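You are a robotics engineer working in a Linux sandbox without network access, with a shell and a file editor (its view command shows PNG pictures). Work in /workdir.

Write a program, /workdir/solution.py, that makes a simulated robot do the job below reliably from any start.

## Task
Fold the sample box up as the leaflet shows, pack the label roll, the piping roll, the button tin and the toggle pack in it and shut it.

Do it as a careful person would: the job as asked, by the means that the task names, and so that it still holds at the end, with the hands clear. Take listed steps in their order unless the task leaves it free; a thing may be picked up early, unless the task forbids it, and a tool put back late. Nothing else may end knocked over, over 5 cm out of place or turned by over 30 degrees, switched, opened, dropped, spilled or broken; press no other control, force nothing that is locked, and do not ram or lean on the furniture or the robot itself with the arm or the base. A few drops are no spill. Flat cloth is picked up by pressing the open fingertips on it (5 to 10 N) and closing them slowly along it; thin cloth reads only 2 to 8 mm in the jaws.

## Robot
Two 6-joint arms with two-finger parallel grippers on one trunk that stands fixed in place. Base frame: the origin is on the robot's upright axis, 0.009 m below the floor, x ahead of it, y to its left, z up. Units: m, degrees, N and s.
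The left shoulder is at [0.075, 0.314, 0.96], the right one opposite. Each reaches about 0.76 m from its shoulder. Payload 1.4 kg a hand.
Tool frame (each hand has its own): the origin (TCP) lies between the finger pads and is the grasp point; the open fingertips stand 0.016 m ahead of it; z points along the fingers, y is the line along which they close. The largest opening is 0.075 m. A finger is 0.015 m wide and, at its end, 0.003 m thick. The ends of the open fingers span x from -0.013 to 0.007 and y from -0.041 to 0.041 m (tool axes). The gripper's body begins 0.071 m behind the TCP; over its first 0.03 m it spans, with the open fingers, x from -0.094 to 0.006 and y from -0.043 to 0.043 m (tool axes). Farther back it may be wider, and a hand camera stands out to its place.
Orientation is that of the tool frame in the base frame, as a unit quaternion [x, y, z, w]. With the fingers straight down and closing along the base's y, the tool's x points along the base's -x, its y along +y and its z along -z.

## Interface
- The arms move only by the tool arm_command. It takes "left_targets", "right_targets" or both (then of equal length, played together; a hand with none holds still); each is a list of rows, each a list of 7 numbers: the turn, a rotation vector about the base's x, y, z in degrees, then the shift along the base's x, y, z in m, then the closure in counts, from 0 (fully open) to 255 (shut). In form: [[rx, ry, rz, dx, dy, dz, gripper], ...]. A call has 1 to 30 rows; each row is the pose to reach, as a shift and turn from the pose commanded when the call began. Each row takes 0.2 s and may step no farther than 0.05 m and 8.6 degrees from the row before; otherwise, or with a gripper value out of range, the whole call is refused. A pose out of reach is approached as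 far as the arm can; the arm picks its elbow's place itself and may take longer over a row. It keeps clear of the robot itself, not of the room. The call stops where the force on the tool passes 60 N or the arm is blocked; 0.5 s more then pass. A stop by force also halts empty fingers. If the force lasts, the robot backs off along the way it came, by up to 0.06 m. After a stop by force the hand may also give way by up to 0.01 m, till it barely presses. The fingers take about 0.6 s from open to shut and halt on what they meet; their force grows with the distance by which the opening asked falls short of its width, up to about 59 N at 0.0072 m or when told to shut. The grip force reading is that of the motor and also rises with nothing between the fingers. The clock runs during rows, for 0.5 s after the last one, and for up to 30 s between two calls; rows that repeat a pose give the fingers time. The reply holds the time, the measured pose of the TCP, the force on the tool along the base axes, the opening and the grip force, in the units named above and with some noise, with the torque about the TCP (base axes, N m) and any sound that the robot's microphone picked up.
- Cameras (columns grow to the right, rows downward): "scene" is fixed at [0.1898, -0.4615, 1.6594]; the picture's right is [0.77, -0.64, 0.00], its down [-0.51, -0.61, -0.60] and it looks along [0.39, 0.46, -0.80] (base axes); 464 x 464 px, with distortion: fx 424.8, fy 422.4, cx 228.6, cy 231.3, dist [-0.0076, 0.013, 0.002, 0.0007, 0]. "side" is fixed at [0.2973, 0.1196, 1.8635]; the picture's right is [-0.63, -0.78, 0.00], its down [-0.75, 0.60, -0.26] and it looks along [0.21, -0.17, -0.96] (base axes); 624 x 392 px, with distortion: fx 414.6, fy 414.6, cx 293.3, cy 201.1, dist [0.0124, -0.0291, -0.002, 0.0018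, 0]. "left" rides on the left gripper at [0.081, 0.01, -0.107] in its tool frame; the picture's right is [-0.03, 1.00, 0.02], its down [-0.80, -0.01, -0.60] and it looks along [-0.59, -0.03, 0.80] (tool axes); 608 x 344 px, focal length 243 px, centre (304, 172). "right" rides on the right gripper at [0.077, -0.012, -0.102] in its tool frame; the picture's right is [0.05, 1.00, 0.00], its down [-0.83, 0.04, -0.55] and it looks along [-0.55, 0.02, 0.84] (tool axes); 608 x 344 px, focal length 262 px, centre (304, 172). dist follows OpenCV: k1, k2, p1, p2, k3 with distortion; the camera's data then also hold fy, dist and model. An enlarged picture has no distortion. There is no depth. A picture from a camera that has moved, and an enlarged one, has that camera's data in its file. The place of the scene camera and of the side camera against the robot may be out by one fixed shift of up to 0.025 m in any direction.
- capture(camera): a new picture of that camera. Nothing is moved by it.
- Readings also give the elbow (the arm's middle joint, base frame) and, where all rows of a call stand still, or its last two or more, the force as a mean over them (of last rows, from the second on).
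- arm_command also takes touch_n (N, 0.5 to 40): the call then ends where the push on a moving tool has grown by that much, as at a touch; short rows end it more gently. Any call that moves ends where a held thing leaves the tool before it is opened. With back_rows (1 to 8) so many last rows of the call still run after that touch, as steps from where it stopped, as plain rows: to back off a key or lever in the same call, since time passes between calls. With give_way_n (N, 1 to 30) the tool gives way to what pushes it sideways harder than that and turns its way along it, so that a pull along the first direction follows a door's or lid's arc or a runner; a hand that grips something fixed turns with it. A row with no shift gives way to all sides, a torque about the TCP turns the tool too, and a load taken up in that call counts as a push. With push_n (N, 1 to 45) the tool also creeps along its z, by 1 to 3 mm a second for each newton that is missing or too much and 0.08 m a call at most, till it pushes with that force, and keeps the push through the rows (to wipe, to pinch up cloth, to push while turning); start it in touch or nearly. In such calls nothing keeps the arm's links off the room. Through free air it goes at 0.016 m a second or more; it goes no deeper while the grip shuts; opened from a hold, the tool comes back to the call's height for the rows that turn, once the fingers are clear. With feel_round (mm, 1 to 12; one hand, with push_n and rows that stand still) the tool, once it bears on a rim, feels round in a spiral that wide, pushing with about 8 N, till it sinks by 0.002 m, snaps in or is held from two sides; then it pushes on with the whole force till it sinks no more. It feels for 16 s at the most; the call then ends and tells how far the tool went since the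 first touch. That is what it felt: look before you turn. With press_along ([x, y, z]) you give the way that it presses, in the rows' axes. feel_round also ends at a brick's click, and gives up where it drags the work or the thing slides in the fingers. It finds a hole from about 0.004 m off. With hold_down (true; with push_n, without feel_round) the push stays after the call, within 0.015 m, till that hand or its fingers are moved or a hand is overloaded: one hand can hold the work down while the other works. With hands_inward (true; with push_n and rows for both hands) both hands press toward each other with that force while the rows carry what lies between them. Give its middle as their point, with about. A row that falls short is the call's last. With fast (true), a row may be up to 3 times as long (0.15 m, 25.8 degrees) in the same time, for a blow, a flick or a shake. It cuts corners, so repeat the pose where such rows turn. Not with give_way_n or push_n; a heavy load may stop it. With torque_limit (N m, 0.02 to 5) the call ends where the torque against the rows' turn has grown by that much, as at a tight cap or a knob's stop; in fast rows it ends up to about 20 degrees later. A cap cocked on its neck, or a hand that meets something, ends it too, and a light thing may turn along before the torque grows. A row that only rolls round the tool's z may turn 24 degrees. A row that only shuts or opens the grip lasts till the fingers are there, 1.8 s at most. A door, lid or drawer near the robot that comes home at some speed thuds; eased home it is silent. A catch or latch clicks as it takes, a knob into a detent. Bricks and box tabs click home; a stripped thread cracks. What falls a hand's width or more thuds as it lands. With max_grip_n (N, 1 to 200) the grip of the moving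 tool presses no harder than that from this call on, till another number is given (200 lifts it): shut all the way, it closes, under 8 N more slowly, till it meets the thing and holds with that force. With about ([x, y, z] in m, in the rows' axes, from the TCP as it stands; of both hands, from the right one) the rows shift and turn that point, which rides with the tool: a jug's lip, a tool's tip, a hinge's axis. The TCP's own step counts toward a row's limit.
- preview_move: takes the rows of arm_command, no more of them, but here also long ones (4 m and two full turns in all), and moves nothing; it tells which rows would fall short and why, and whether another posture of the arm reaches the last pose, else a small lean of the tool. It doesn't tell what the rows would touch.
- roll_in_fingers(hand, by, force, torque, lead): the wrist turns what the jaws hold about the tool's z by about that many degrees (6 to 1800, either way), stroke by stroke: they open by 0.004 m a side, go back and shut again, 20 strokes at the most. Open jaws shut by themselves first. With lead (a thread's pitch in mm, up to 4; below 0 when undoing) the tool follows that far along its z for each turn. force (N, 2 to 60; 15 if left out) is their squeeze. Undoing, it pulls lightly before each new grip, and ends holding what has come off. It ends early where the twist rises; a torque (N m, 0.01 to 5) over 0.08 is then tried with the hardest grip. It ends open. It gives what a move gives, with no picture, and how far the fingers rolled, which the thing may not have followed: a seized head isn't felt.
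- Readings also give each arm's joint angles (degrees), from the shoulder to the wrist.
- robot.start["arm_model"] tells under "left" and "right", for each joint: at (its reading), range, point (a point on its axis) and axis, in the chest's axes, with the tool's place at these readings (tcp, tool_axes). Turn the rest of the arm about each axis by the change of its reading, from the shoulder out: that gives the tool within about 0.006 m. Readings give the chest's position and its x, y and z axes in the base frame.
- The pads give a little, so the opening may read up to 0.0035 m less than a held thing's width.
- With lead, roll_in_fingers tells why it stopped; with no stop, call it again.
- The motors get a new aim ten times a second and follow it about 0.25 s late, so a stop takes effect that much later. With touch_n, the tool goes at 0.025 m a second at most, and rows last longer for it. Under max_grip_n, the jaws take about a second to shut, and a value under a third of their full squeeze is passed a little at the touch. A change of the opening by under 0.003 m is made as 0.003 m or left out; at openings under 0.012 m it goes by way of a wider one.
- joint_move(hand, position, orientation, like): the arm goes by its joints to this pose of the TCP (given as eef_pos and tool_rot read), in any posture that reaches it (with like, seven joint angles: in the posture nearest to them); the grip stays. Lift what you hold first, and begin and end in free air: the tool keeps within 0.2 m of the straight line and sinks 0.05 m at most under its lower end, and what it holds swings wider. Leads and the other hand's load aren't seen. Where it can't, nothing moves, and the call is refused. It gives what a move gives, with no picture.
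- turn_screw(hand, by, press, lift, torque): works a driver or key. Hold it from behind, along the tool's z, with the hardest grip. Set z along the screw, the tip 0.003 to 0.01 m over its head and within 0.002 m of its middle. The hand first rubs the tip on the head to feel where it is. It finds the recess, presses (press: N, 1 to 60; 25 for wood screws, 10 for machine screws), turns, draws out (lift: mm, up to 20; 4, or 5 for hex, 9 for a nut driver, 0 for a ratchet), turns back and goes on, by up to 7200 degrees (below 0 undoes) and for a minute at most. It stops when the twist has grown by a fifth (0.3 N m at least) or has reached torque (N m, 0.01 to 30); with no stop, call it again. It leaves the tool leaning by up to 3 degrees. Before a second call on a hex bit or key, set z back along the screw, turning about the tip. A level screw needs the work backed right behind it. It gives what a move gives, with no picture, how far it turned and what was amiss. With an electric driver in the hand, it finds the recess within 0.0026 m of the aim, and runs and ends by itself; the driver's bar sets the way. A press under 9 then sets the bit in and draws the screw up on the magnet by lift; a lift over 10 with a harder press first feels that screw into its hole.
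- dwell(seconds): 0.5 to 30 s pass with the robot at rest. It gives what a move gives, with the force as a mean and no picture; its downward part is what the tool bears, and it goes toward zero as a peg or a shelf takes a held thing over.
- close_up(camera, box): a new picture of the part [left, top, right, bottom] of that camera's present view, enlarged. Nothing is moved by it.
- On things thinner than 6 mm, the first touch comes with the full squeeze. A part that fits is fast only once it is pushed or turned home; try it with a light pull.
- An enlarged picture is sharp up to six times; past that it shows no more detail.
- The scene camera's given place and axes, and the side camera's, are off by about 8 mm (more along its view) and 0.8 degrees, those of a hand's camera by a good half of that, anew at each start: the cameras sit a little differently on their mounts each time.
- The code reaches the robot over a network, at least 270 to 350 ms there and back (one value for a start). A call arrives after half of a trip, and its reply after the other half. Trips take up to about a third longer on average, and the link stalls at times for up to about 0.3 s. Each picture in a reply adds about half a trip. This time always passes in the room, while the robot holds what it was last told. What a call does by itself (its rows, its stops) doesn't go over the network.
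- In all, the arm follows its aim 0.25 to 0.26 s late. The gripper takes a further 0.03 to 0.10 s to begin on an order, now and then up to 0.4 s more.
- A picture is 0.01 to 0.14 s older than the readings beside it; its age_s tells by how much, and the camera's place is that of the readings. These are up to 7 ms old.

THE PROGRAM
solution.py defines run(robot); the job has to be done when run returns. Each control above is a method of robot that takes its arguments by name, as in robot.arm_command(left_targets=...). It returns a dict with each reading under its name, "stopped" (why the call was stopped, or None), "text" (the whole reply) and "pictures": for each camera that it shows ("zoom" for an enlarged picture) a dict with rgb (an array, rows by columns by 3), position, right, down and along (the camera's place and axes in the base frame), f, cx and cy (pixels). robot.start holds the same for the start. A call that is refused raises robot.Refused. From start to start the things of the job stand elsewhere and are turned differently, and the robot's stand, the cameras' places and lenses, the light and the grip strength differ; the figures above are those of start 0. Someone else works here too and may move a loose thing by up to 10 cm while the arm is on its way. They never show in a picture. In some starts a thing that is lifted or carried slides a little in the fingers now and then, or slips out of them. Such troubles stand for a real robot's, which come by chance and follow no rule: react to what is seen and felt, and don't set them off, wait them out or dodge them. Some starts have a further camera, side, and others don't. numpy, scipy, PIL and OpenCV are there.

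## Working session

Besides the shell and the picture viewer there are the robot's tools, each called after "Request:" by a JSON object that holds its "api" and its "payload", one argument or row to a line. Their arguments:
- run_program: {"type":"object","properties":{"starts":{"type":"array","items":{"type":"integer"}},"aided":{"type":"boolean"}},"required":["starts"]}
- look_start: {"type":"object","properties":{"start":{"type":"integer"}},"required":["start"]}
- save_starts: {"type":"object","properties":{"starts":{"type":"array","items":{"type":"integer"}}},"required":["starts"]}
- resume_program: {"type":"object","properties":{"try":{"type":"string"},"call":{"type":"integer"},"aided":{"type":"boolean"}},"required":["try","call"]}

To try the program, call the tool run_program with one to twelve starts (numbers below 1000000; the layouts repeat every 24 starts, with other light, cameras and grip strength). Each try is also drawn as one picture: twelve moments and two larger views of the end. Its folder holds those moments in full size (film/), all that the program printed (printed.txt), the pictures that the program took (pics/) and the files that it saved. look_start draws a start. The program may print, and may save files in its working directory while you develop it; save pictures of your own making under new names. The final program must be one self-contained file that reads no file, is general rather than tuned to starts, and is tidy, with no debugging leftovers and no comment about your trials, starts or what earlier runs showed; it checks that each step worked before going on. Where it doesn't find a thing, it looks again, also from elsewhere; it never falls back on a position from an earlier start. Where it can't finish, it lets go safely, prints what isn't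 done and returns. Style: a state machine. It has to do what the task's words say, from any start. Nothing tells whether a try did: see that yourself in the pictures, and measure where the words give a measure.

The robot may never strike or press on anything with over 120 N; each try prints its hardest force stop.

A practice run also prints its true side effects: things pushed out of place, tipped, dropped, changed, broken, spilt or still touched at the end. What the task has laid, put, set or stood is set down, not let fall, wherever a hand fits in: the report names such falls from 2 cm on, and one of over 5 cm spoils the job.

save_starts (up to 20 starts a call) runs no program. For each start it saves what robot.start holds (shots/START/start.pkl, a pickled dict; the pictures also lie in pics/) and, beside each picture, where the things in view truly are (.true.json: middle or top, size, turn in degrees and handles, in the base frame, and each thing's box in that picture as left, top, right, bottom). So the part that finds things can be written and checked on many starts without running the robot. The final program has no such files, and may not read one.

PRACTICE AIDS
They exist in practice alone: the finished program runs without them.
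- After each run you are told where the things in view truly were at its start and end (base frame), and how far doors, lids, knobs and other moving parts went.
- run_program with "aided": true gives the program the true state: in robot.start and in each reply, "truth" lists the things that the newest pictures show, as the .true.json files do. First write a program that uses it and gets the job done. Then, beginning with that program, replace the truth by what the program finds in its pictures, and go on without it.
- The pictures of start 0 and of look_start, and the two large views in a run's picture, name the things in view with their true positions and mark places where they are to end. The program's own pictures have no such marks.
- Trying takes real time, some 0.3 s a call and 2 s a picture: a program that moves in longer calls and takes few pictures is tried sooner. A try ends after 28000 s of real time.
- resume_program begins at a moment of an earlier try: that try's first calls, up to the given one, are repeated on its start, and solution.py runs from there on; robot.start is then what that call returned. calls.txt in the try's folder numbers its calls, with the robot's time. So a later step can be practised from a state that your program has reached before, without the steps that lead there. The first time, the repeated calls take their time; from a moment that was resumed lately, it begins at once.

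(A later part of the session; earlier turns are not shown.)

```bash
cd /workdir && cat src/d_motion.py
```

```text
# ------------------------------------------------------------------------------------------ moving

Way = namedtuple("Way", "tool gap push point")
Way.__doc__ = "A true pose of the tool, its opening (None: as it is) and the force that a point of it exerts."
FLEX = vec(0.1, 0.135, 0.11, 0, 0, 0)  # how much each link bends unseen, as a part of what its joint gives
MOST_LEAD = 12.5  # by which a joint's command may lie beyond the joint


def way(place, axes, gap=None, push=ZERO, point=TIP):
    """The way point that puts a point of the tool at a place."""
    return Way(pose(place - axes @ point, axes), gap, push, point)


def framed(frame, target):
    return target._replace(tool=frame @ target.tool, push=frame[:3, :3] @ target.push)


def shifted(target, shift):
    return target._replace(tool=pose(shift) @ target.tool, push=ZERO)


def raised(target, height):
    return shifted(target, height * Z)


def giving(hand, joints, target):
    """How far each joint gives under the way point's force."""
    angles = np.degrees(levers(hand, joints, target.point) @ target.push / JOINT_STIFFNESS)
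    return angles / max(1, abs(angles).max() / MOST_LEAD)


class Arms:
    """Moves the soft arms along true poses, allowing for joint friction and for the forces wanted."""

    def __init__(self, robot, belief):
        self.robot, self.belief = robot, belief
        self.reply = robot.start
        self.command = {hand: self.read(hand) for hand in SIDE}
        self.aim = {hand: Way(self.read(hand), WIDE, ZERO, TIP) for hand in SIDE}
        self.heard, self.stopped_at = "", {}

    def call(self, control, **arguments):
        reply = getattr(self.robot, control)(**arguments)
        self.heard += "".join(line for line in reply["text"].splitlines() if "heard" in line)
        if "left_eef_pos" in reply:
            self.reply = reply
        return reply

    def read(self, hand):
        axes = Rotation.from_quat(self.reply[hand + "_tool_rot"]).as_matrix()
        return pose(1000 * vec(*self.reply[hand + "_eef_pos"]), axes)

    def gap(self, hand):
        return 1000 * self.reply[hand + "_finger_gap"]

    def squeeze(self, hand):
        return self.reply[hand + "_finger_force"]

    def unbent(self, hand):
        """What the hand would read where it is, if its load did not bend the links."""
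        joints = joints_for(hand, self.read(hand))
        return chain(hand, joints - FLEX * giving(hand, joints, self.aim[hand]))[0]

    def here(self, hand, push=ZERO):
        """The way point at which the hand is now."""
        return Way(self.belief.true_pose(hand, self.unbent(hand)), None, push, self.aim[hand].point)

    def view(self, hand):
        return View(hand, self.call("capture", camera=hand)["pictures"][hand], self.read(hand))

    def wait(self, seconds):
        self.call("dwell", seconds=seconds)

    def jaws(self, hand, gap, force=200):
        """Opens or shuts the jaws on the spot and gives the opening that they come to."""
        self.aim[hand] = self.aim[hand]._replace(gap=gap)
        self.play([{hand: (self.command[hand], gap)}], max_grip_n=force)
        return self.gap(hand)

    def go(self, paths, step=25, turn=5, rest=1, **options):
        """Takes each hand through its way points; two hands keep time with each other."""
        aims = {hand: [self.aim[hand]] for hand in paths}
        for targets in zip(*paths.values()):
            legs = {}
            for hand, target in zip(paths, targets):
                start = aims[hand][-1]
                tool = self.belief.reading_for(hand, target.tool)
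                legs[hand] = start, target._replace(tool=tool, gap=start.gap if target.gap is None else target.gap)
            count = max(max(strides(start.tool, end.tool, step, turn), int(norm(end.push - start.push) / 2.5))
                        for start, end in legs.values())
            for (hand, (start, end)), part in product(legs.items(), np.arange(1, count + 1) / count):
                aims[hand].append(Way(blend(start.tool, end.tool, part), start.gap + part * (end.gap - start.gap),
                                      start.push + part * (end.push - start.push), end.point))
        commands = [self.commands_for(hand, path[1:]) for hand, path in aims.items()]
        rows = [dict(zip(aims, row)) for row in zip(*commands)]
        self.aim.update({hand: path[-1] for hand, path in aims.items()})
        self.play(rows + rows[-1:] * rest, **options)

    def follow(self, paths, limit):
        """Goes through way points against a load, of up to limit, that it learns from how the hands lag."""
        for targets in zip(*paths.values()):
            pushed = {}
            for hand, target in zip(paths, targets):
                aim, read = self.aim[hand], self.unbent(hand)
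                arms = levers(hand, joints_for(hand, read), aim.point)
                give = 1000 * arms.T @ (arms / JOINT_STIFFNESS[:, None])
                push = aim.push + 0.7 * np.linalg.solve(give, apply(aim.tool, aim.point) - apply(read, aim.point))
                pushed[hand] = [target._replace(push=push * limit / max(limit, norm(push)))]
            self.go(pushed, step=6)

    def commands_for(self, hand, aims):
        """The commands under which the joints come to these aims against their friction and the load."""
        commands, last, sense = [], joints_for(hand, self.read(hand)), np.zeros(6)
        least = min(0, slack(hand, self.aim[hand].tool), slack(hand, self.read(hand))) - 2
        for aim in aims:
            if slack(hand, aim.tool) < least:
                raise Trouble(f"the {hand} hand cannot reach its work")
            joints = joints_for(hand, aim.tool)
            load = giving(hand, joints, aim)
            joints += FLEX * load
            moved = abs(joints - last) > 0.1
            sense[moved], last[moved] = np.sign(joints - last)[moved], joints[moved]
            friction = vec(0.3, 0.3, 0.62, 0.5, 0.55, 0.5)
            friction += abs(weight_torques(hand, joints)) * vec(0, 0.11, 0, 0.4, 0, 0)
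            lead = sense * friction + load - vec(0, 0.17, 0.13, 0, 0, 0)
            commands.append((chain(hand, np.clip(joints + lead, *JOINT_RANGE))[0], aim.gap))
        return commands

    def play(self, rows, **options):
        """Sends rows of commanded poses and openings, and takes them up again after a stop."""
        stops = 0
        pressing = {hand: (self.command[hand], aim.gap) for hand, aim in self.aim.items() if aim.push.any()}
        while rows:
            rows = self.divided(rows, *((15, 3) if stops else (49, 7.5)))
            targets = {hand + "_targets": [self.row(hand, *row[hand]) for row in rows[:30]] for hand in rows[0]}
            reply = self.call("arm_command", **targets, **options)
            short = re.search(r"out of reach.*?row (\d+).*?short by ([\d.]+) m and ([\d.]+) degrees", reply["text"])
            if not reply["stopped"] and "out of reach" not in reply["text"]:
                self.command.update({hand: tool for hand, (tool, _) in rows[:30][-1].items()})
                rows = rows[30:]
                continue
            stops += 1
            self.stopped_at = {hand: self.read(hand) for hand in SIDE}
            for hand in SIDE:
                self.settle(hand)
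            if stops > 3 or short and (float(short[2]) > 0.005 or float(short[3]) > 5):
                self.aim.update({hand: Way(self.read(hand), self.aim[hand].gap, ZERO, TIP) for hand in SIDE})
                raise Trouble("an arm could not follow its path")
            stopped_in = next((int(word) for word in str(reply["stopped"]).split() if word.isdigit()), 1)
            rows = [{**pressing, **row} for row in rows[int(short[1]) if short else min(stopped_in, len(rows)) - 1:]]

    def divided(self, rows, step, turn):
        result, last = [], dict(self.command)
        for row in rows:
            count = max(strides(last[hand], tool, step, turn) for hand, (tool, _) in row.items())
            result += [{hand: (blend(last[hand], tool, part), gap) for hand, (tool, gap) in row.items()}
                       for part in np.arange(1, count + 1) / count]
            last = {hand: tool for hand, (tool, _) in row.items()}
        return result

    def row(self, hand, tool, gap):
        change = change_between(self.command[hand], tool)
        return np.r_[change[3:], change[:3] / 1000, 255 * np.clip(1 - gap / WIDE, 0, 1)].tolist()

    def settle(self, hand):
        """Makes the pose that the hand reads its commanded one."""
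        tool = self.command[hand] = self.read(hand)
        with suppress(self.robot.Refused):
            self.call("joint_move", hand=hand, position=(tool[:3, 3] / 1000).tolist(),
                      orientation=Rotation.from_matrix(tool[:3, :3]).as_quat().tolist(),
                      like=self.reply[hand + "_joint angles"])

    def travel(self, hand, target, height=75, step=40):
        """Goes to a way point with the fingertips at least this high over the table on the way."""
        if not self.aim[hand].push.any() and strides(self.read(hand), self.aim[hand].tool, 10, 3) > 1:
            self.settle(hand)
        start = self.here(hand)
        ends = [raised(end, max(0, self.belief.table + height - apply(end.tool, TIP)[2])) for end in (start, target)]
        lowest = min(end.tool[2, 3] for end in ends)
        tools = [chain(hand, joints)[0] for joints in np.linspace(*[joints_for(hand, end.tool) for end in ends], 7)]
        swing = [raised(target._replace(tool=tool), max(0, lowest - tool[2, 3])) for tool in tools[1:]]
        self.go({hand: [start, ends[0], *swing, target]}, step=step, turn=7)

    def park(self, hand, height=90):
        spot = way(vec(270, 370 * SIDE[hand], self.belief.table + 185), attitude(-12 * SIDE[hand], -3))
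        if norm(change_between(self.here(hand).tool, spot.tool)) > 25:
            self.travel(hand, spot, height)
```

```bash
cd /workdir && cat src/f_job.py
```

```text
# ---------------------------------------------------------------- where the fingers go, in the box frame

DIP, ROLL, PITCH = -3.5, 30, 45
FIRST_ROLLS = np.interp(range(56), [0, 5, 45, 55], [DIP, 6, 14, 24])  # slowly where a new crease gives
FLAT = 12  # a panel that rests lower than this has to be taken from the very table
SHOVES = 4, 8, 11  # tried in turn on a flat panel: a harder shove at its edge lifts better, but may slide the box
SPRING_BACK = 0.58  # the part of a bend that a crease keeps
END = {"front": -1, "back": 1}
EAR_BEND = {"front": 151, "back": 156}
LOCKED = {"front wall": 90, "wall top": 86, "inner wall": 93,
          **{f"{flank} {fold}": 89 for flank in FLANK for fold in ("side", "front ear")}}
SHUT = {"back wall": 87, "lid": 94, "flap": 86}
LID_REACH = 85  # how far from its crease the lid is pushed shut
AT_TUCK = 66  # the lid's angle while its flap is bent in


def crease_way(fold, facing, tilt, inset, roll, gap=WIDE, press=0, shove=0):
    """One fingertip stands inset from the fold's crease; the other lies outward of it, lifted by the roll."""
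    panel = PANELS[fold]
    target = way(vec(-inset, -16 * facing * abs(panel.outward[1]), HALF_CARD),
                 attitude(85 * facing, tilt, -facing * roll), gap, vec(-shove, 0, -press), vec(4, facing * gap / 2, 16))
    return framed(pose(panel.hinge, rot(bearing(*panel.outward[:2]) * Z)), target)


def plan_stroke(length, inset, angle, furthest):
    """The rolls and the openings of a stroke at a panel, and the angle that it should reach.

    The panel's edge clings to the outer finger and rolls along with it; the jaws close a little too much, which
    keeps up their squeeze. Once the panel is steep enough to slide along the finger, they push it right over.
    """
    rolls = np.linspace(0, ROLL, 15)
    excess = np.interp(rolls, [0, 22], [3, 6])
    slopes = np.degrees(np.arcsin(np.minimum(1, sin(angle) + inset * sin(rolls) / length)))
    tightest = inset * sin(furthest) / sin(furthest - rolls)
    gaps = np.maximum(inset * cos(rolls) + length * cos(slopes) - excess, tightest)
    if slopes[-1] < 68:
        return rolls, gaps, ROLL + slopes[-1] - 10
    return np.r_[rolls, [ROLL] * 5], np.r_[gaps, np.linspace(gaps[-1], tightest[-1], 5)], furthest


def crease_vantage(fold, facing, tilt, angle):
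    """From here the panel's edge shows against the table, in a place that tells its angle."""
    return raised(crease_way(fold, facing, tilt, np.interp(angle, [25, 80], [-15, 145]), 0), 65)


def crease_needs(hand, *stance):
    return {hand: [crease_way(*stance, *settings, press=30) for settings in ((20, -3, WIDE), (40, ROLL, 20))]
            + [crease_vantage(*stance, angle) for angle in (0, 90)]}


def ear_way(flank, end, angle, gap):
    """The fingers lie on both faces of an ear of a raised side."""
    sense, onward = FLANK[flank], END[end]
    reach, twist, first_tilt = (20, max(angle, 25), 0) if end == "front" else (27, angle, 18)
    tilt = np.interp(angle, [40, 75, 110, 145], [first_tilt, 11, 11, 0])
    return way(vec(88.5 * sense, 68.3 * onward, 22) + reach * vec(-sense * sin(angle), onward * cos(angle), 0),
               attitude(onward * (90 + sense * twist), tilt), gap)


def pitch_way(pitch):
    """The fingers lie on both faces of the left side, with the box pitched forward about its front crease."""
    hinge = PANELS["front wall"].hinge
    return framed(pose(hinge, rot(pitch * X)) @ pose(-hinge), way(vec(-87, -35, 8), attitude(90)))


def front_place(wall, top):
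    """Where to push the inner wall: close to the wall's top at first, so that the lower crease there gives first."""
    angles = wall, min(top, 85), max(top - 85, 0)
    under = folded("inner wall", vec(46, -169, -HALF_CARD), *angles) - vec(0, 4, 20)
    behind = folded("inner wall", vec(46, np.interp(top, [40, 90], [-149, -153]), -2.5), *angles)
    return under + np.clip((wall + top - 85) / 12, 0, 1) * (behind - under)


def front_way(wall, top, push=ZERO, heading=180, gap=0, lean=0):
    """The finger that will come down inside the box lies against the inner wall."""
    return way(front_place(wall, top), attitude(heading, 27, lean), gap, push, TIP - gap / 2 * Y)


def corner_way(wall, top, x, z, push=ZERO):
    """One finger lies against the inner wall and the other is at x and z, by the right side."""
    place = front_place(wall, top)
    span = vec(x - place[0], place[2] - z)
    return way(place, attitude(100, 27, bearing(*span)), norm(span), push, TIP + vec(-3, norm(span) / 2, 0))


def pinch_way(gap, height, press=0):
    """One finger lies on the outside of the front wall, the other this far inward of it."""
    return way(vec(46, gap - 74, height), attitude(180, 27), gap, -press * Z, TIP - gap / 2 * Y)


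def flap_way(wall, flap, gap, pull=0):
    """The fingers lie on both faces of the raised flap and keep the lid stretched."""
    return way(folded("flap", 264 * Y, wall, 0, flap), attitude(0, 27, wall + flap - 86), gap,
               rot(wall * X) @ vec(0, pull, 0.3 * pull))


def lid_way(wall, lid, reach, off=0):
    """The fingertips lie against the lid's outside, this far above its crease."""
    return way(folded("lid", vec(0, 118.3 + reach, -3.5), wall, lid) + off * Y,
               attitude(0, 10, -np.interp(wall + lid, [60, 120, 180], [62, 35, 30])), 0)


def clamp_way(lid, reach=62, off=0, push=ZERO):
    """One fingertip lies on the lid; the other is this far behind the back wall, so that the box cannot slide away."""
    place = folded("lid", vec(0, 118.3 + reach, -2.5), 90, lid)
    span = vec(73.5 + off, 36) - place[1:]
    gap = min(norm(span), WIDE)
    return way(place, attitude(0, 10, max(bearing(*span), -38)), gap, push, TIP - gap / 2 * Y)


def tuck_way(y, z, lean=30, push=ZERO):
    """The shut fingers come at the box from its front."""
    return way(vec(0, y, z), attitude(0, 5, lean), 0, push)


def packing_ways(hand, thing, column, tilt):
    """A thing's way over the wall to its place: the left hand fills the back row, the right hand the front row."""
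    if thing == "toggle pack":
        down, y, heading = (22, 28, 0) if hand == "left" else (-22, -22, 180)
    else:
        down, y, heading = (24, 37, -90) if hand == "left" else (-27, -17, 90)
    x, entry = 35.5 * column, (-145, down) if hand == "left" else (40, -125)
    axes = attitude(heading, np.clip(tilt, *((-9, -5) if heading == -90 else (-10, 25))))
    return [way(place, axes) for place in vec([*entry, 75], [x, down, 75], [x, down, 10], [x, y, 5.5])]


# ----------------------------------------------------------------------------------------- the job

STATES = ("survey", "clear_table", "fold_sides", "fold_ears", "fold_front", "fold_wings", "fold_flap", "raise_back",
          "pack", "shut")
MOST_ROUNDS, MOST_TROUBLES = 45, 8  # in any one state


class Job(Bench):
    """The state machine: each state does one piece of the work, or sees that it is done, and names the next."""

    def __init__(self, robot):
        super().__init__(robot)
        self.flat_strokes = Counter()

    def survey(self):
        """find the box and the things"""
        self.look_round()
        return "clear_table"

    def clear_table(self):
        """make room for the box"""
        ordered = sorted(THINGS, key=lambda thing: self.things[thing].place[1])
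        for hand, index in (("right", 0), ("right", 1), ("left", 3), ("left", 2)):
            if self.put_aside(hand, ordered[index]):
                return "clear_table"
        return "fold_sides"

    def fold_sides(self):
        """fold up the sides"""
        return "fold_sides" if self.crease_any(("right side", "left side"), 79, 146, LID_AWAY) else "fold_ears"

    def fold_ears(self):
        """fold in the ears"""
        holders, needs = {}, {}
        ends = {flank: [end for end in END if self.belief.angle(f"{flank} {end} ear") < 80] for flank in FLANK}
        for flank in filter(ends.get, FLANK):
            holder = holders[flank] = way(vec(-50 * FLANK[flank], 12, HALF_CARD), attitude(90, 3, -24 * FLANK[flank]), 0, -12 * Z)
            ways = [raised(ear_way(flank, end, angle, 5), height) for end in ends[flank]
                    for angle, height in ((0, 0), (0, 55), (25, 0), (50, 0), (86, 55), (120, 0), (EAR_BEND[end], 0))]
            needs[flank] = {OTHER[flank]: [holder, raised(holder, 80)], flank: ways,
                            "both": [{OTHER[flank]: holder, flank: target} for target in ways]}
        if not needs:
            return "fold_front"
        flank = max(needs, key=lambda flank: self.ease_of(needs[flank]))
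        if self.bring(needs[flank], LID_AWAY):
            self.hold(OTHER[flank], holders[flank])
            for end in ends[flank]:
                self.bend_ear(flank, end)
            self.arms.park(flank)
            self.visit(OTHER[flank], raised(holders[flank], 80))
        return "fold_ears"

    def fold_front(self):
        """fold up the front wall and roll it over the ears till its tabs click"""
        holder = way(vec(-87, 28, 22), attitude(90), 0, vec(0, -2, -20))
        presser = way(vec(-65, -67, 49), attitude(90, 4, -65), 0, -16 * Z)
        pitching = [pitch_way(pitch) for pitch in range(0, PITCH + 1, 3)]
        rolling = [front_way(90, 20), corner_way(87, 55, 87, 32), front_way(88, 95, gap=60, lean=10), pinch_way(34, 6)]
        needs = {"left": [holder, raised(holder, 70), presser, raised(pitching[0], 84), pitching[-1]],
                 "right": [shifted(front_way(20, 0), vec(0, -16, z)) for z in (0, 60)] + rolling,
                 "both": [{"left": holder, "right": target} for target in rolling]}
        if not self.bring(needs, LID_AWAY):
            return "fold_front"
        if self.belief.angle("front wall") < 17:
            self.press_front(pitching)
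            return "fold_front"
        self.arms.park("right")
        self.take("left", "left side", raised(holder, 0), 200)
        self.work({"left": [holder]})
        self.belief.expect("left side", 90, 2)
        self.arms.heard = ""
        self.tip_front()
        self.pinch_front()
        self.work({"left": [raised(holder, 0)]})
        self.arms.jaws("left", 25)
        self.work({"left": [shifted(holder, shift)._replace(gap=25) for shift in vec([-3, 0, 45], [-50, 0, 55])]})
        self.lock_front(presser)
        return "fold_wings"

    def fold_wings(self):
        """fold up the lid's wings"""
        return "fold_wings" if self.crease_any(("right wing", "left wing"), 92, 170, LID_NEAR) else "fold_flap"

    def fold_flap(self):
        """fold up the lid's flap"""
        return "fold_flap" if self.crease_any(("flap",), 58, 116, LID_LEFT) else "raise_back"

    def raise_back(self):
        """fold up the back wall"""
        belief = self.belief
        wall, lid = belief.angle("back wall"), belief.angle("lid")
        if wall > 38:
            return "pack"
        if wall < 10 and belief.angle("flap") < 48:
            return "fold_flap"
        holder = way(vec(0, 5, HALF_CARD), attitude(0, 10, 32), 0, -22 * Z)
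        lifter = [flap_way(0, 74, 0), flap_way(60, 70, 0), lid_way(25, 0, 85, 110), lid_way(94, 30, 25)]
        if self.bring({"right": [holder], "left": lifter}, LID_LEFT):
            self.hold("right", holder)
            if wall < 10:
                self.lift_lid()
            else:
                self.push_lid((wall + 20, lid + 22, 50), (94, lid + 22, 25))
                self.arms.wait(4)
                self.work({"left": [lid_way(step, lid + 15, 25, 10) for step in np.linspace(85, 50, 5)]}, step=8)
                self.work({"left": [lid_way(50, lid + 15, 25, 110), raised(lid_way(50, 15, 25, 140), 60)]})
            self.visit("right", shifted(holder, vec(0, -45, 85)))
            self.look("left")
        return "raise_back"

    def pack(self):
        """pack the things"""
        for thing, seen in list(self.things.items()):
            if self.off_box(seen.place) < 30:
                self.check_packed(thing)
        if not self.things:
            return "shut"
        hand, first = "left" if len(self.packed) < 2 else "right", len(self.packed) % 2 == 0
        nearest = sorted(self.things, key=lambda thing: -SIDE[hand] * self.things[thing].place[1])
        thing = min(nearest[:1 + first], key=THINGS.index)
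        needs = {each: [target for column in (1, -1) for target in packing_ways(each, THINGS[0], column, 4)]
                 + packing_ways(each, "toggle pack", -SIDE[each], 4) for each in SIDE}
        if (not self.packed or self.ease_of(needs) < 0) and not self.bring(needs, LID_ASLANT):
            return "pack"

        def room(column):
            place = apply(packing_ways(hand, thing, column, 0)[-1].tool, TIP)[:2]
            return min([40, *(norm(place - taken) for taken in self.packed.values())])

        column = -SIDE[hand] if thing == "toggle pack" else max((SIDE[hand], -SIDE[hand]), key=room)
        self.pack_thing(hand, thing, column)
        return "pack"

    def shut(self):
        """shut the lid"""
        wall, lid = self.belief.angle("back wall"), self.belief.angle("lid")
        if self.is_shut():
            return None
        stop, tucked = tuck_way(-77, 32), tuck_way(-55, 58, 14)
        needs = {"right": [stop, tuck_way(-100, 105), tucked], "both": [{"left": clamp_way(81), "right": tucked}],
                 "left": [lid_way(wall, lid, LID_REACH, 110), lid_way(90, 28, LID_REACH), clamp_way(90)]}
        if self.bring(needs, LID_LEFT):
            self.visit_alone("right", shifted(stop, vec(0, -35, 45)))
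            self.work({"right": [shifted(stop, -18 * Y), stop]}, step=12)
            self.push_lid((90, max(lid, 28), LID_REACH))
            self.lower_lid(max(lid, 28))
            self.tuck_flap()
            self.press_lid()
        return "shut"

    def crease_any(self, folds, enough, furthest, usual):
        """Works on one of these folds that does not yet rest at enough degrees. Tells whether there was one."""
        belief = self.belief
        folds = [fold for fold in folds if belief.angle(fold) < enough]
        if not folds:
            return False

        def merit(option, boxes=None):
            return min(self.ease_of(crease_needs(*option), boxes), 14) - abs(option[3] - 8) / 5

        options = list(product(SIDE, folds, (1, -1), (8, 0, 16, 24)))
        best = max(options, key=lambda option: merit(option) + belief.angle(option[1]) / 10 * (merit(option) > 0))
        if merit(best) < EASY:
            usual = usual if self.raised_sides() else vec(*usual[:2], belief.mean[3])
            best = max(options, key=lambda option: merit(option, self.boxes_at(usual)))
            if not self.bring(crease_needs(*best), usual):
                return True
        self.crease(best[0], best[1:], furthest)
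        return True

    def crease(self, hand, stance, furthest):
        """Bends a panel further up: one finger pins its neighbour down, the other takes its edge and rolls over."""
        arms, belief, fold = self.arms, self.belief, stance[0]
        vantage = crease_vantage(*stance, belief.angle(fold))
        if norm(change_between(arms.here(hand).tool, belief.box @ vantage.tool)) > 40:
            self.visit_alone(hand, vantage)
        panel, angle = PANELS[fold], np.clip(belief.angle(fold), 0, 90)
        if angle < FLAT:
            inset, dip, wide, press = 20, DIP, panel.length + 28, 36
            shove = SHOVES[self.flat_strokes[fold] % len(SHOVES)]
            self.flat_strokes[fold] += 1
        else:
            inset = min(68 - panel.length * cos(angle), 0.85 * panel.length * sin(furthest - ROLL) / sin(ROLL))
            dip, wide, press, shove = 0, WIDE, 27, SHOVES[0]

        def at(roll, gap=wide, force=0):
            return crease_way(*stance, inset, roll, gap, force, shove * (force == press))

        self.work({hand: [raised(at(0), height) for height in (60, panel.length * sin(angle) + 12)]})
        self.work({hand: [at(dip + 1), at(dip + 1, wide, 4)]}, step=6)
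        inset = (panel.hinge - apply(inv(belief.box) @ arms.here(hand).tool, at(0).point)) @ panel.outward
        belief.loosen(4, 2)
        if angle < FLAT:
            rolls, gap = FIRST_ROLLS, panel.length + inset
            belief.expect(fold, SPRING_BACK * (angle + rolls[-1] + 5), 8)
            stroke = [at(roll, gap, press)._replace(gap=panel.length + 7) for roll in rolls]
            self.work({hand: [at(dip, wide, press)]})
            self.work({hand: stroke[:1]}, rest=4, max_grip_n=18)
        else:
            rolls, gaps, reached = plan_stroke(panel.length, inset, angle, furthest)
            belief.expect(fold, SPRING_BACK * reached, 10)
            stroke, gap = [at(*step, press) for step in zip(rolls, gaps)], gaps[-1]
            self.work({hand: [at(dip, step, press) for step in (wide, *np.arange(gaps[0], wide - 2, 3.5)[::-1])]})
        self.work({hand: stroke})
        arms.wait(5)
        opening = [at(rolls[-1], *step) for step in np.linspace((gap, press - 1), (WIDE, 15), 7)]
        self.work({hand: [*opening, at(rolls[-1] - 4, WIDE), raised(at(10, WIDE), 25), raised(at(0, WIDE), 60),
                          crease_vantage(*stance, belief.angle(fold))]}, max_grip_n=200)
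        self.look(hand)

    def bend_ear(self, flank, end):
        """Twists an ear far enough inward, loosely between the fingers, for it to spring back square."""
        arms, hand, fold, furthest = self.arms, flank, f"{flank} {end} ear", EAR_BEND[end]
        angle = self.belief.angle(fold)

        def sweep(start, finish):
            return [ear_way(flank, end, step, 5) for step in np.linspace(start, finish, 9)]

        self.visit(hand, raised(ear_way(flank, end, angle, 40), 55))
        self.work({hand: [ear_way(flank, end, angle, 40)]}, step=12)
        taken = max(angle, 25 * (end == "front"))
        self.work({hand: [ear_way(flank, end, *step) for step in np.linspace((angle, 40), (taken, 5), 6)]
                   + sweep(taken, furthest)})
        gripped = 1 < arms.jaws(hand, 0, 15) < 6
        arms.wait(4)
        arms.jaws(hand, 5)
        off = ear_way(flank, end, 86, 30)
        self.work({hand: [*sweep(furthest, 86), off, off, raised(off, 55)]})
        if not gripped:
            raise Trouble(f"the {fold} is not between the fingers")
        self.belief.expect(fold, SPRING_BACK * furthest, 2)
        self.belief.loosen(2, 2)

    def press_front(self, pitching):
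        """Pitches the box forward by a side, so that the table starts the front wall's fold."""
        self.arms.park("right")
        self.take("left", "left side", pitching[0], 50)
        self.belief.expect("front wall", SPRING_BACK * PITCH - 4, 6)
        self.belief.loosen(6, 3)
        self.work({"left": [grip._replace(push=-5 * Z) for grip in pitching]})
        self.arms.wait(4)
        self.work({"left": pitching[::-1]})
        self.release("left", pitching[0])

    def tip_front(self):
        """Raises the front wall and tips its top in over the ears, which lie low enough only under upright sides."""
        arms, belief = self.arms, self.belief
        wall, top = belief.angle("front wall"), belief.angle("wall top") + belief.angle("inner wall")
        start = front_way(wall, top, Y)
        self.visit("right", shifted(start, vec(0, -16, 60)))
        for fold in ("front wall", "wall top", "inner wall"):
            belief.expect(fold, 45, 14)
        self.work({"right": [shifted(start, -16 * Y), start]}, step=10)
        rising = np.linspace((wall, top), (89, max(top, 12)), 14)
        self.work({"right": [front_way(*angles, 2 * Y) for angles in rising]}, step=5, rest=8)
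        light = vec(0, 1.5, -1.5)
        for height in (78, 83, 86):
            level = [vec(46, y, height - drop) for y, drop in ((-60, 0), (-54, 0), (-48, 1), (-44, 5))]
            tipping = [way(place, attitude(180, 27), 0) for place in level] + [front_way(90, 62)] * 2
            arms.follow(self.on_box({"right": tipping}), 7)
            self.work({"right": [front_way(87, 55, light)]}, step=6)
            if (self.tip("right")[1:] > (-59, 63.5)).all():
                break
            self.work({"right": [shifted(front_way(90, 0), vec(0, -4, z)) for z in (-12, 5)]}, step=6)
        self.work({"right": [front_way(87, 55, light, heading) for heading in range(160, 99, -20)]}, step=6)
        self.work({"right": [corner_way(87, 55, x, z, light) for x, z in ((70, 68), (120, 68), (113, 34), (98, 32))]})
        self.work({"right": [corner_way(87, 55, 87, 32, light - 1.5 * X)]}, rest=4)
        arms.follow(self.on_box({"right": [corner_way(89, angle, 87, 28) for angle in (65, 78, 90, 100, 100)]}), 7)
        if self.tip("right")[2] > 55:
            raise Trouble("the wall's top does not go down")

    def pinch_front(self):
        """Changes fingers on the inner wall, pushes it down and pinches it against the front wall."""
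        arms, push = self.arms, vec(0, 0.5, -4.5)
        self.work({"right": [corner_way(89, 95, 102, z, push) for z in (32, 63)]})
        self.work({"right": [corner_way(89, 95, x, z, push) for x, z in np.linspace((102, 63), (47, 48.3), 7)]})
        if self.tip("right")[2] < 41:
            raise Trouble("the inner wall is not under the fingers")
        self.work({"right": [front_way(89, 95, push, 100, gap, 13) for gap in (0, 15, 30, 45, 60)]})
        self.work({"right": [front_way(89, 95, push, heading, 60, 13) for heading in range(120, 181, 20)]})
        self.work({"right": [front_way(89, 95, push, gap=60)]})
        arms.follow(self.on_box({"right": [front_way(89, angle, gap=58) for angle in (110, 122, 130, 130, 130)]}), 14)
        if self.tip("right")[2] > 43:
            raise Trouble("the inner wall does not go down")
        self.work({"right": [pinch_way(40, 30, 6), pinch_way(32, 22, 8)]}, step=6)
        arms.follow(self.on_box({"right": [pinch_way(*step) for step in ((29, 14), (27, 7), (26, 7))]}), 16)
        self.work({"right": [pinch_way(gap, 7, 3) for gap in (24, 20, 16, 12, 9)]})
        arms.jaws("right", 0)

    def lock_front(self, presser):
        """Presses on the wall's top and eases the pinch, so that the tabs drop into their slots."""
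        arms, belief, aside = self.arms, self.belief, shifted(presser, vec(-60, 25, 25))
        self.work({"left": [aside, shifted(presser, vec(-15, 0, 15))]})
        self.work({"left": [raised(presser, 8), presser._replace(push=-2 * Z), presser]}, step=6, rest=4)
        for gap in (13, 0) * 5:
            if "click" not in arms.heard:
                arms.jaws("right", gap)
        arms.jaws("right", WIDE)
        self.work({"left": [raised(presser, 0), raised(presser, 15), aside]})
        arms.go({"right": [raised(arms.here("right"), 90)]})
        belief.loosen(5, 3)
        if "click" not in arms.heard:
            raise Trouble("the front wall's tabs did not click")
        belief.lock(LOCKED)
        self.look("right")

    def lift_lid(self):
        """Lifts the stretched lid by its flap, so that the back wall keeps off the table."""
        arms, flap = self.arms, self.belief.angle("flap")
        self.take("left", "flap", flap_way(0, flap, AJAR), 20)
        self.belief.expect("back wall", 25, 8)
        self.belief.expect("lid", 2, 4)
        self.work({"left": [flap_way(wall, flap - wall / 6, 0, min(4, wall / 6)) for wall in np.linspace(0, 60, 21)]})
        arms.wait(4)
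        self.work({"left": [flap_way(wall, flap - 5, 0) for wall in (52, 44, 36)]})
        arms.jaws("left", 40)
        self.work({"left": [shifted(flap_way(36, flap, 40), vec(0, -15, 50)), way(vec(0, 300, 170), attitude(0, 10, -30))]})

    def push_lid(self, *stages):
        """Gets under the lid near its end and pushes it up through stages: the wall's angle, the lid's, and the reach."""
        wall, lid = self.belief.angle("back wall"), self.belief.angle("lid")
        start = wall, lid, max(stages[0][2], np.interp(wall + lid, [40, 65], [85, 35]))
        self.visit("left", raised(lid_way(*start, 110), 40))
        self.work({"left": [lid_way(*start, off) for off in (110, 25)]})
        self.belief.expect("back wall", 48, 10)
        self.belief.expect("lid", SPRING_BACK * stages[-1][1], 10)
        for stage in stages:
            self.arms.follow(self.on_box({"left": [lid_way(*step) for step in np.linspace(start, stage, 6)]}), 10)
            start = stage

    def lower_lid(self, lid):
        """Brings the lid down till its flap hangs over the front wall, and looks at it with the other hand."""
        belief = self.belief
        self.work({"left": [clamp_way(lid, LID_REACH, 10, -Y)]}, step=6)
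        lowering = [clamp_way(*step, 10) for step in np.linspace((lid, LID_REACH), (AT_TUCK, 62), 7)]
        self.arms.follow(self.on_box({"left": lowering}), 10)
        self.work({"left": [lowering[-1]._replace(push=vec(0, -0.5, -2.7))]})
        self.work({"right": [tuck_way(-105, 45), tuck_way(-100, 105)]})
        belief.loosen(4, 1)
        belief.expect("back wall", 89, 2)
        belief.expect("lid", AT_TUCK - 1, 5)
        belief.unsettle(["flap"], 5)
        self.look("right")

    def tuck_flap(self):
        """Presses the lid down, harder by degrees, while the other hand bends its flap in behind the front wall."""
        self.work({"left": [clamp_way(AT_TUCK - 2, push=vec(0, -1, -2.2))]}, step=4)
        self.work({"right": [tuck_way(-100, 65, 14)]}, step=12)
        bending = [tuck_way(y, z, 14) for y, z in ((-88, 65), (-78, 63), (-70, 61), (-64, 59), (-60, 58))]
        self.arms.follow(self.on_box({"left": [clamp_way(AT_TUCK)] * len(bending), "right": bending}), 9)
        for press in range(4, 14):
            lid = min(81, np.interp(self.lid_height(), [49, 81], [90, 60]) + 5)
            self.work({"left": [clamp_way(lid, push=vec(0, -1, -press))],
                       "right": [tuck_way(-58, 56, np.interp(lid, [72, 81], [14, 27]), vec(0, 1.5, 1))]})
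            if self.lid_height() < 64:
                break
        self.arms.go({"left": [self.arms.here("left", -3 * Z)]}, rest=3)
        self.work({"right": [tuck_way(-80, 65), tuck_way(-130, 90)]}, step=8)
        if self.lid_height() > 68:
            raise Trouble("the flap does not go in")

    def press_lid(self):
        """Presses the lid home, and looks whether it stays there."""
        belief, home = self.belief, clamp_way(91, 66, 3)
        self.work({"left": [home._replace(push=-4 * Z), home._replace(push=-13 * Z)]}, step=3)
        self.arms.wait(6)
        self.work({"left": [home, raised(home, 30), shifted(lid_way(90, 91, LID_REACH), vec(0, 110, 60))]}, step=12)
        self.arms.wait(3)
        belief.loosen(4, 2)
        for fold, angle in SHUT.items():
            belief.expect(fold, angle, 4)
        for hand in SIDE:
            if not belief.see_box(self.view(hand)):
                for fold in SHUT:
                    belief.expect(fold, 65, 28)
                self.look(hand)
        if not self.is_shut():
            raise Trouble("the lid does not stay down")

    def lid_height(self):
        """The height of the fingertip that lies on the lid."""
        return self.tip("left", self.arms.aim["left"].point)[2]

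    def is_shut(self):
        return self.belief.angle("back wall") > 80 and self.belief.angle("back wall") + self.belief.angle("lid") > 174

    def pack_thing(self, hand, thing, column):
        """Takes a thing to its place in the box, going there and back close by the shoulder to clear the lid."""
        arms, belief = self.arms, self.belief
        bypass = way(vec(290, 300 * SIDE[hand], belief.table + 45), attitude(0, -5))
        tilt = self.pick(hand, thing, -7 if hand == "left" and thing != "toggle pack" else 4)
        path = packing_ways(hand, thing, column, tilt)
        for target in (bypass, framed(belief.box, path[0])):
            self.convey(hand, thing, target)
        with suppress(Trouble):
            self.look(OTHER[hand])
        self.put(hand, thing, self.on_box({hand: path})[hand])
        self.work({hand: [raised(path[1], 3), raised(path[0], 8)]})
        belief.loosen(3, 2)
        self.look(hand)
        arms.travel(hand, raised(bypass, 30))

    def check_packed(self, thing):
        """Looks into the box for a thing that was let go in it or close by, and failing that all over the table."""
        belief, seen = self.belief, self.things[thing]
        self.arms.park("left")
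        self.arms.travel("right", framed(belief.box, way(vec(0, -35, 115), attitude(90, 11), WIDE)))
        view = self.view("right")
        belief.see_box(view)
        self.arms.park("right")
        inside = sight(belief, [view], thing, belief.mean[:2] + NEARBY, self.vacant, [CARD])
        if inside.likeness > ALIKE:
            seen = inside
        else:
            with suppress(Trouble):
                seen = self.things[thing] = self.seek("right", thing)
        if self.off_box(seen.place) < 0:
            self.packed[thing] = self.in_box_frame(seen.place)
            del self.things[thing]

    def recover(self):
        """Gets the hands out of whatever they were at, and finds the box afresh."""
        self.let_go()
        if self.desk is not None:
            self.find_box()


def run(robot):
    job, state, upset = Job(robot), STATES[0], False
    rounds, troubles = Counter(), Counter()
    while state and rounds[state] < MOST_ROUNDS and troubles[state] < MOST_TROUBLES:
        rounds[state] += 1
        try:
            if upset:
                job.recover()
            state, upset = getattr(job, state)(), False
        except (Trouble, robot.Refused) as trouble:
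            print(f"While trying to {getattr(job, state).__doc__}: {trouble}.")
            troubles[state] += 1
            upset = True
    job.let_go()
    for undone in STATES[STATES.index(state):] if state else ():
        print(f"Not done: {getattr(job, undone).__doc__}.")
```

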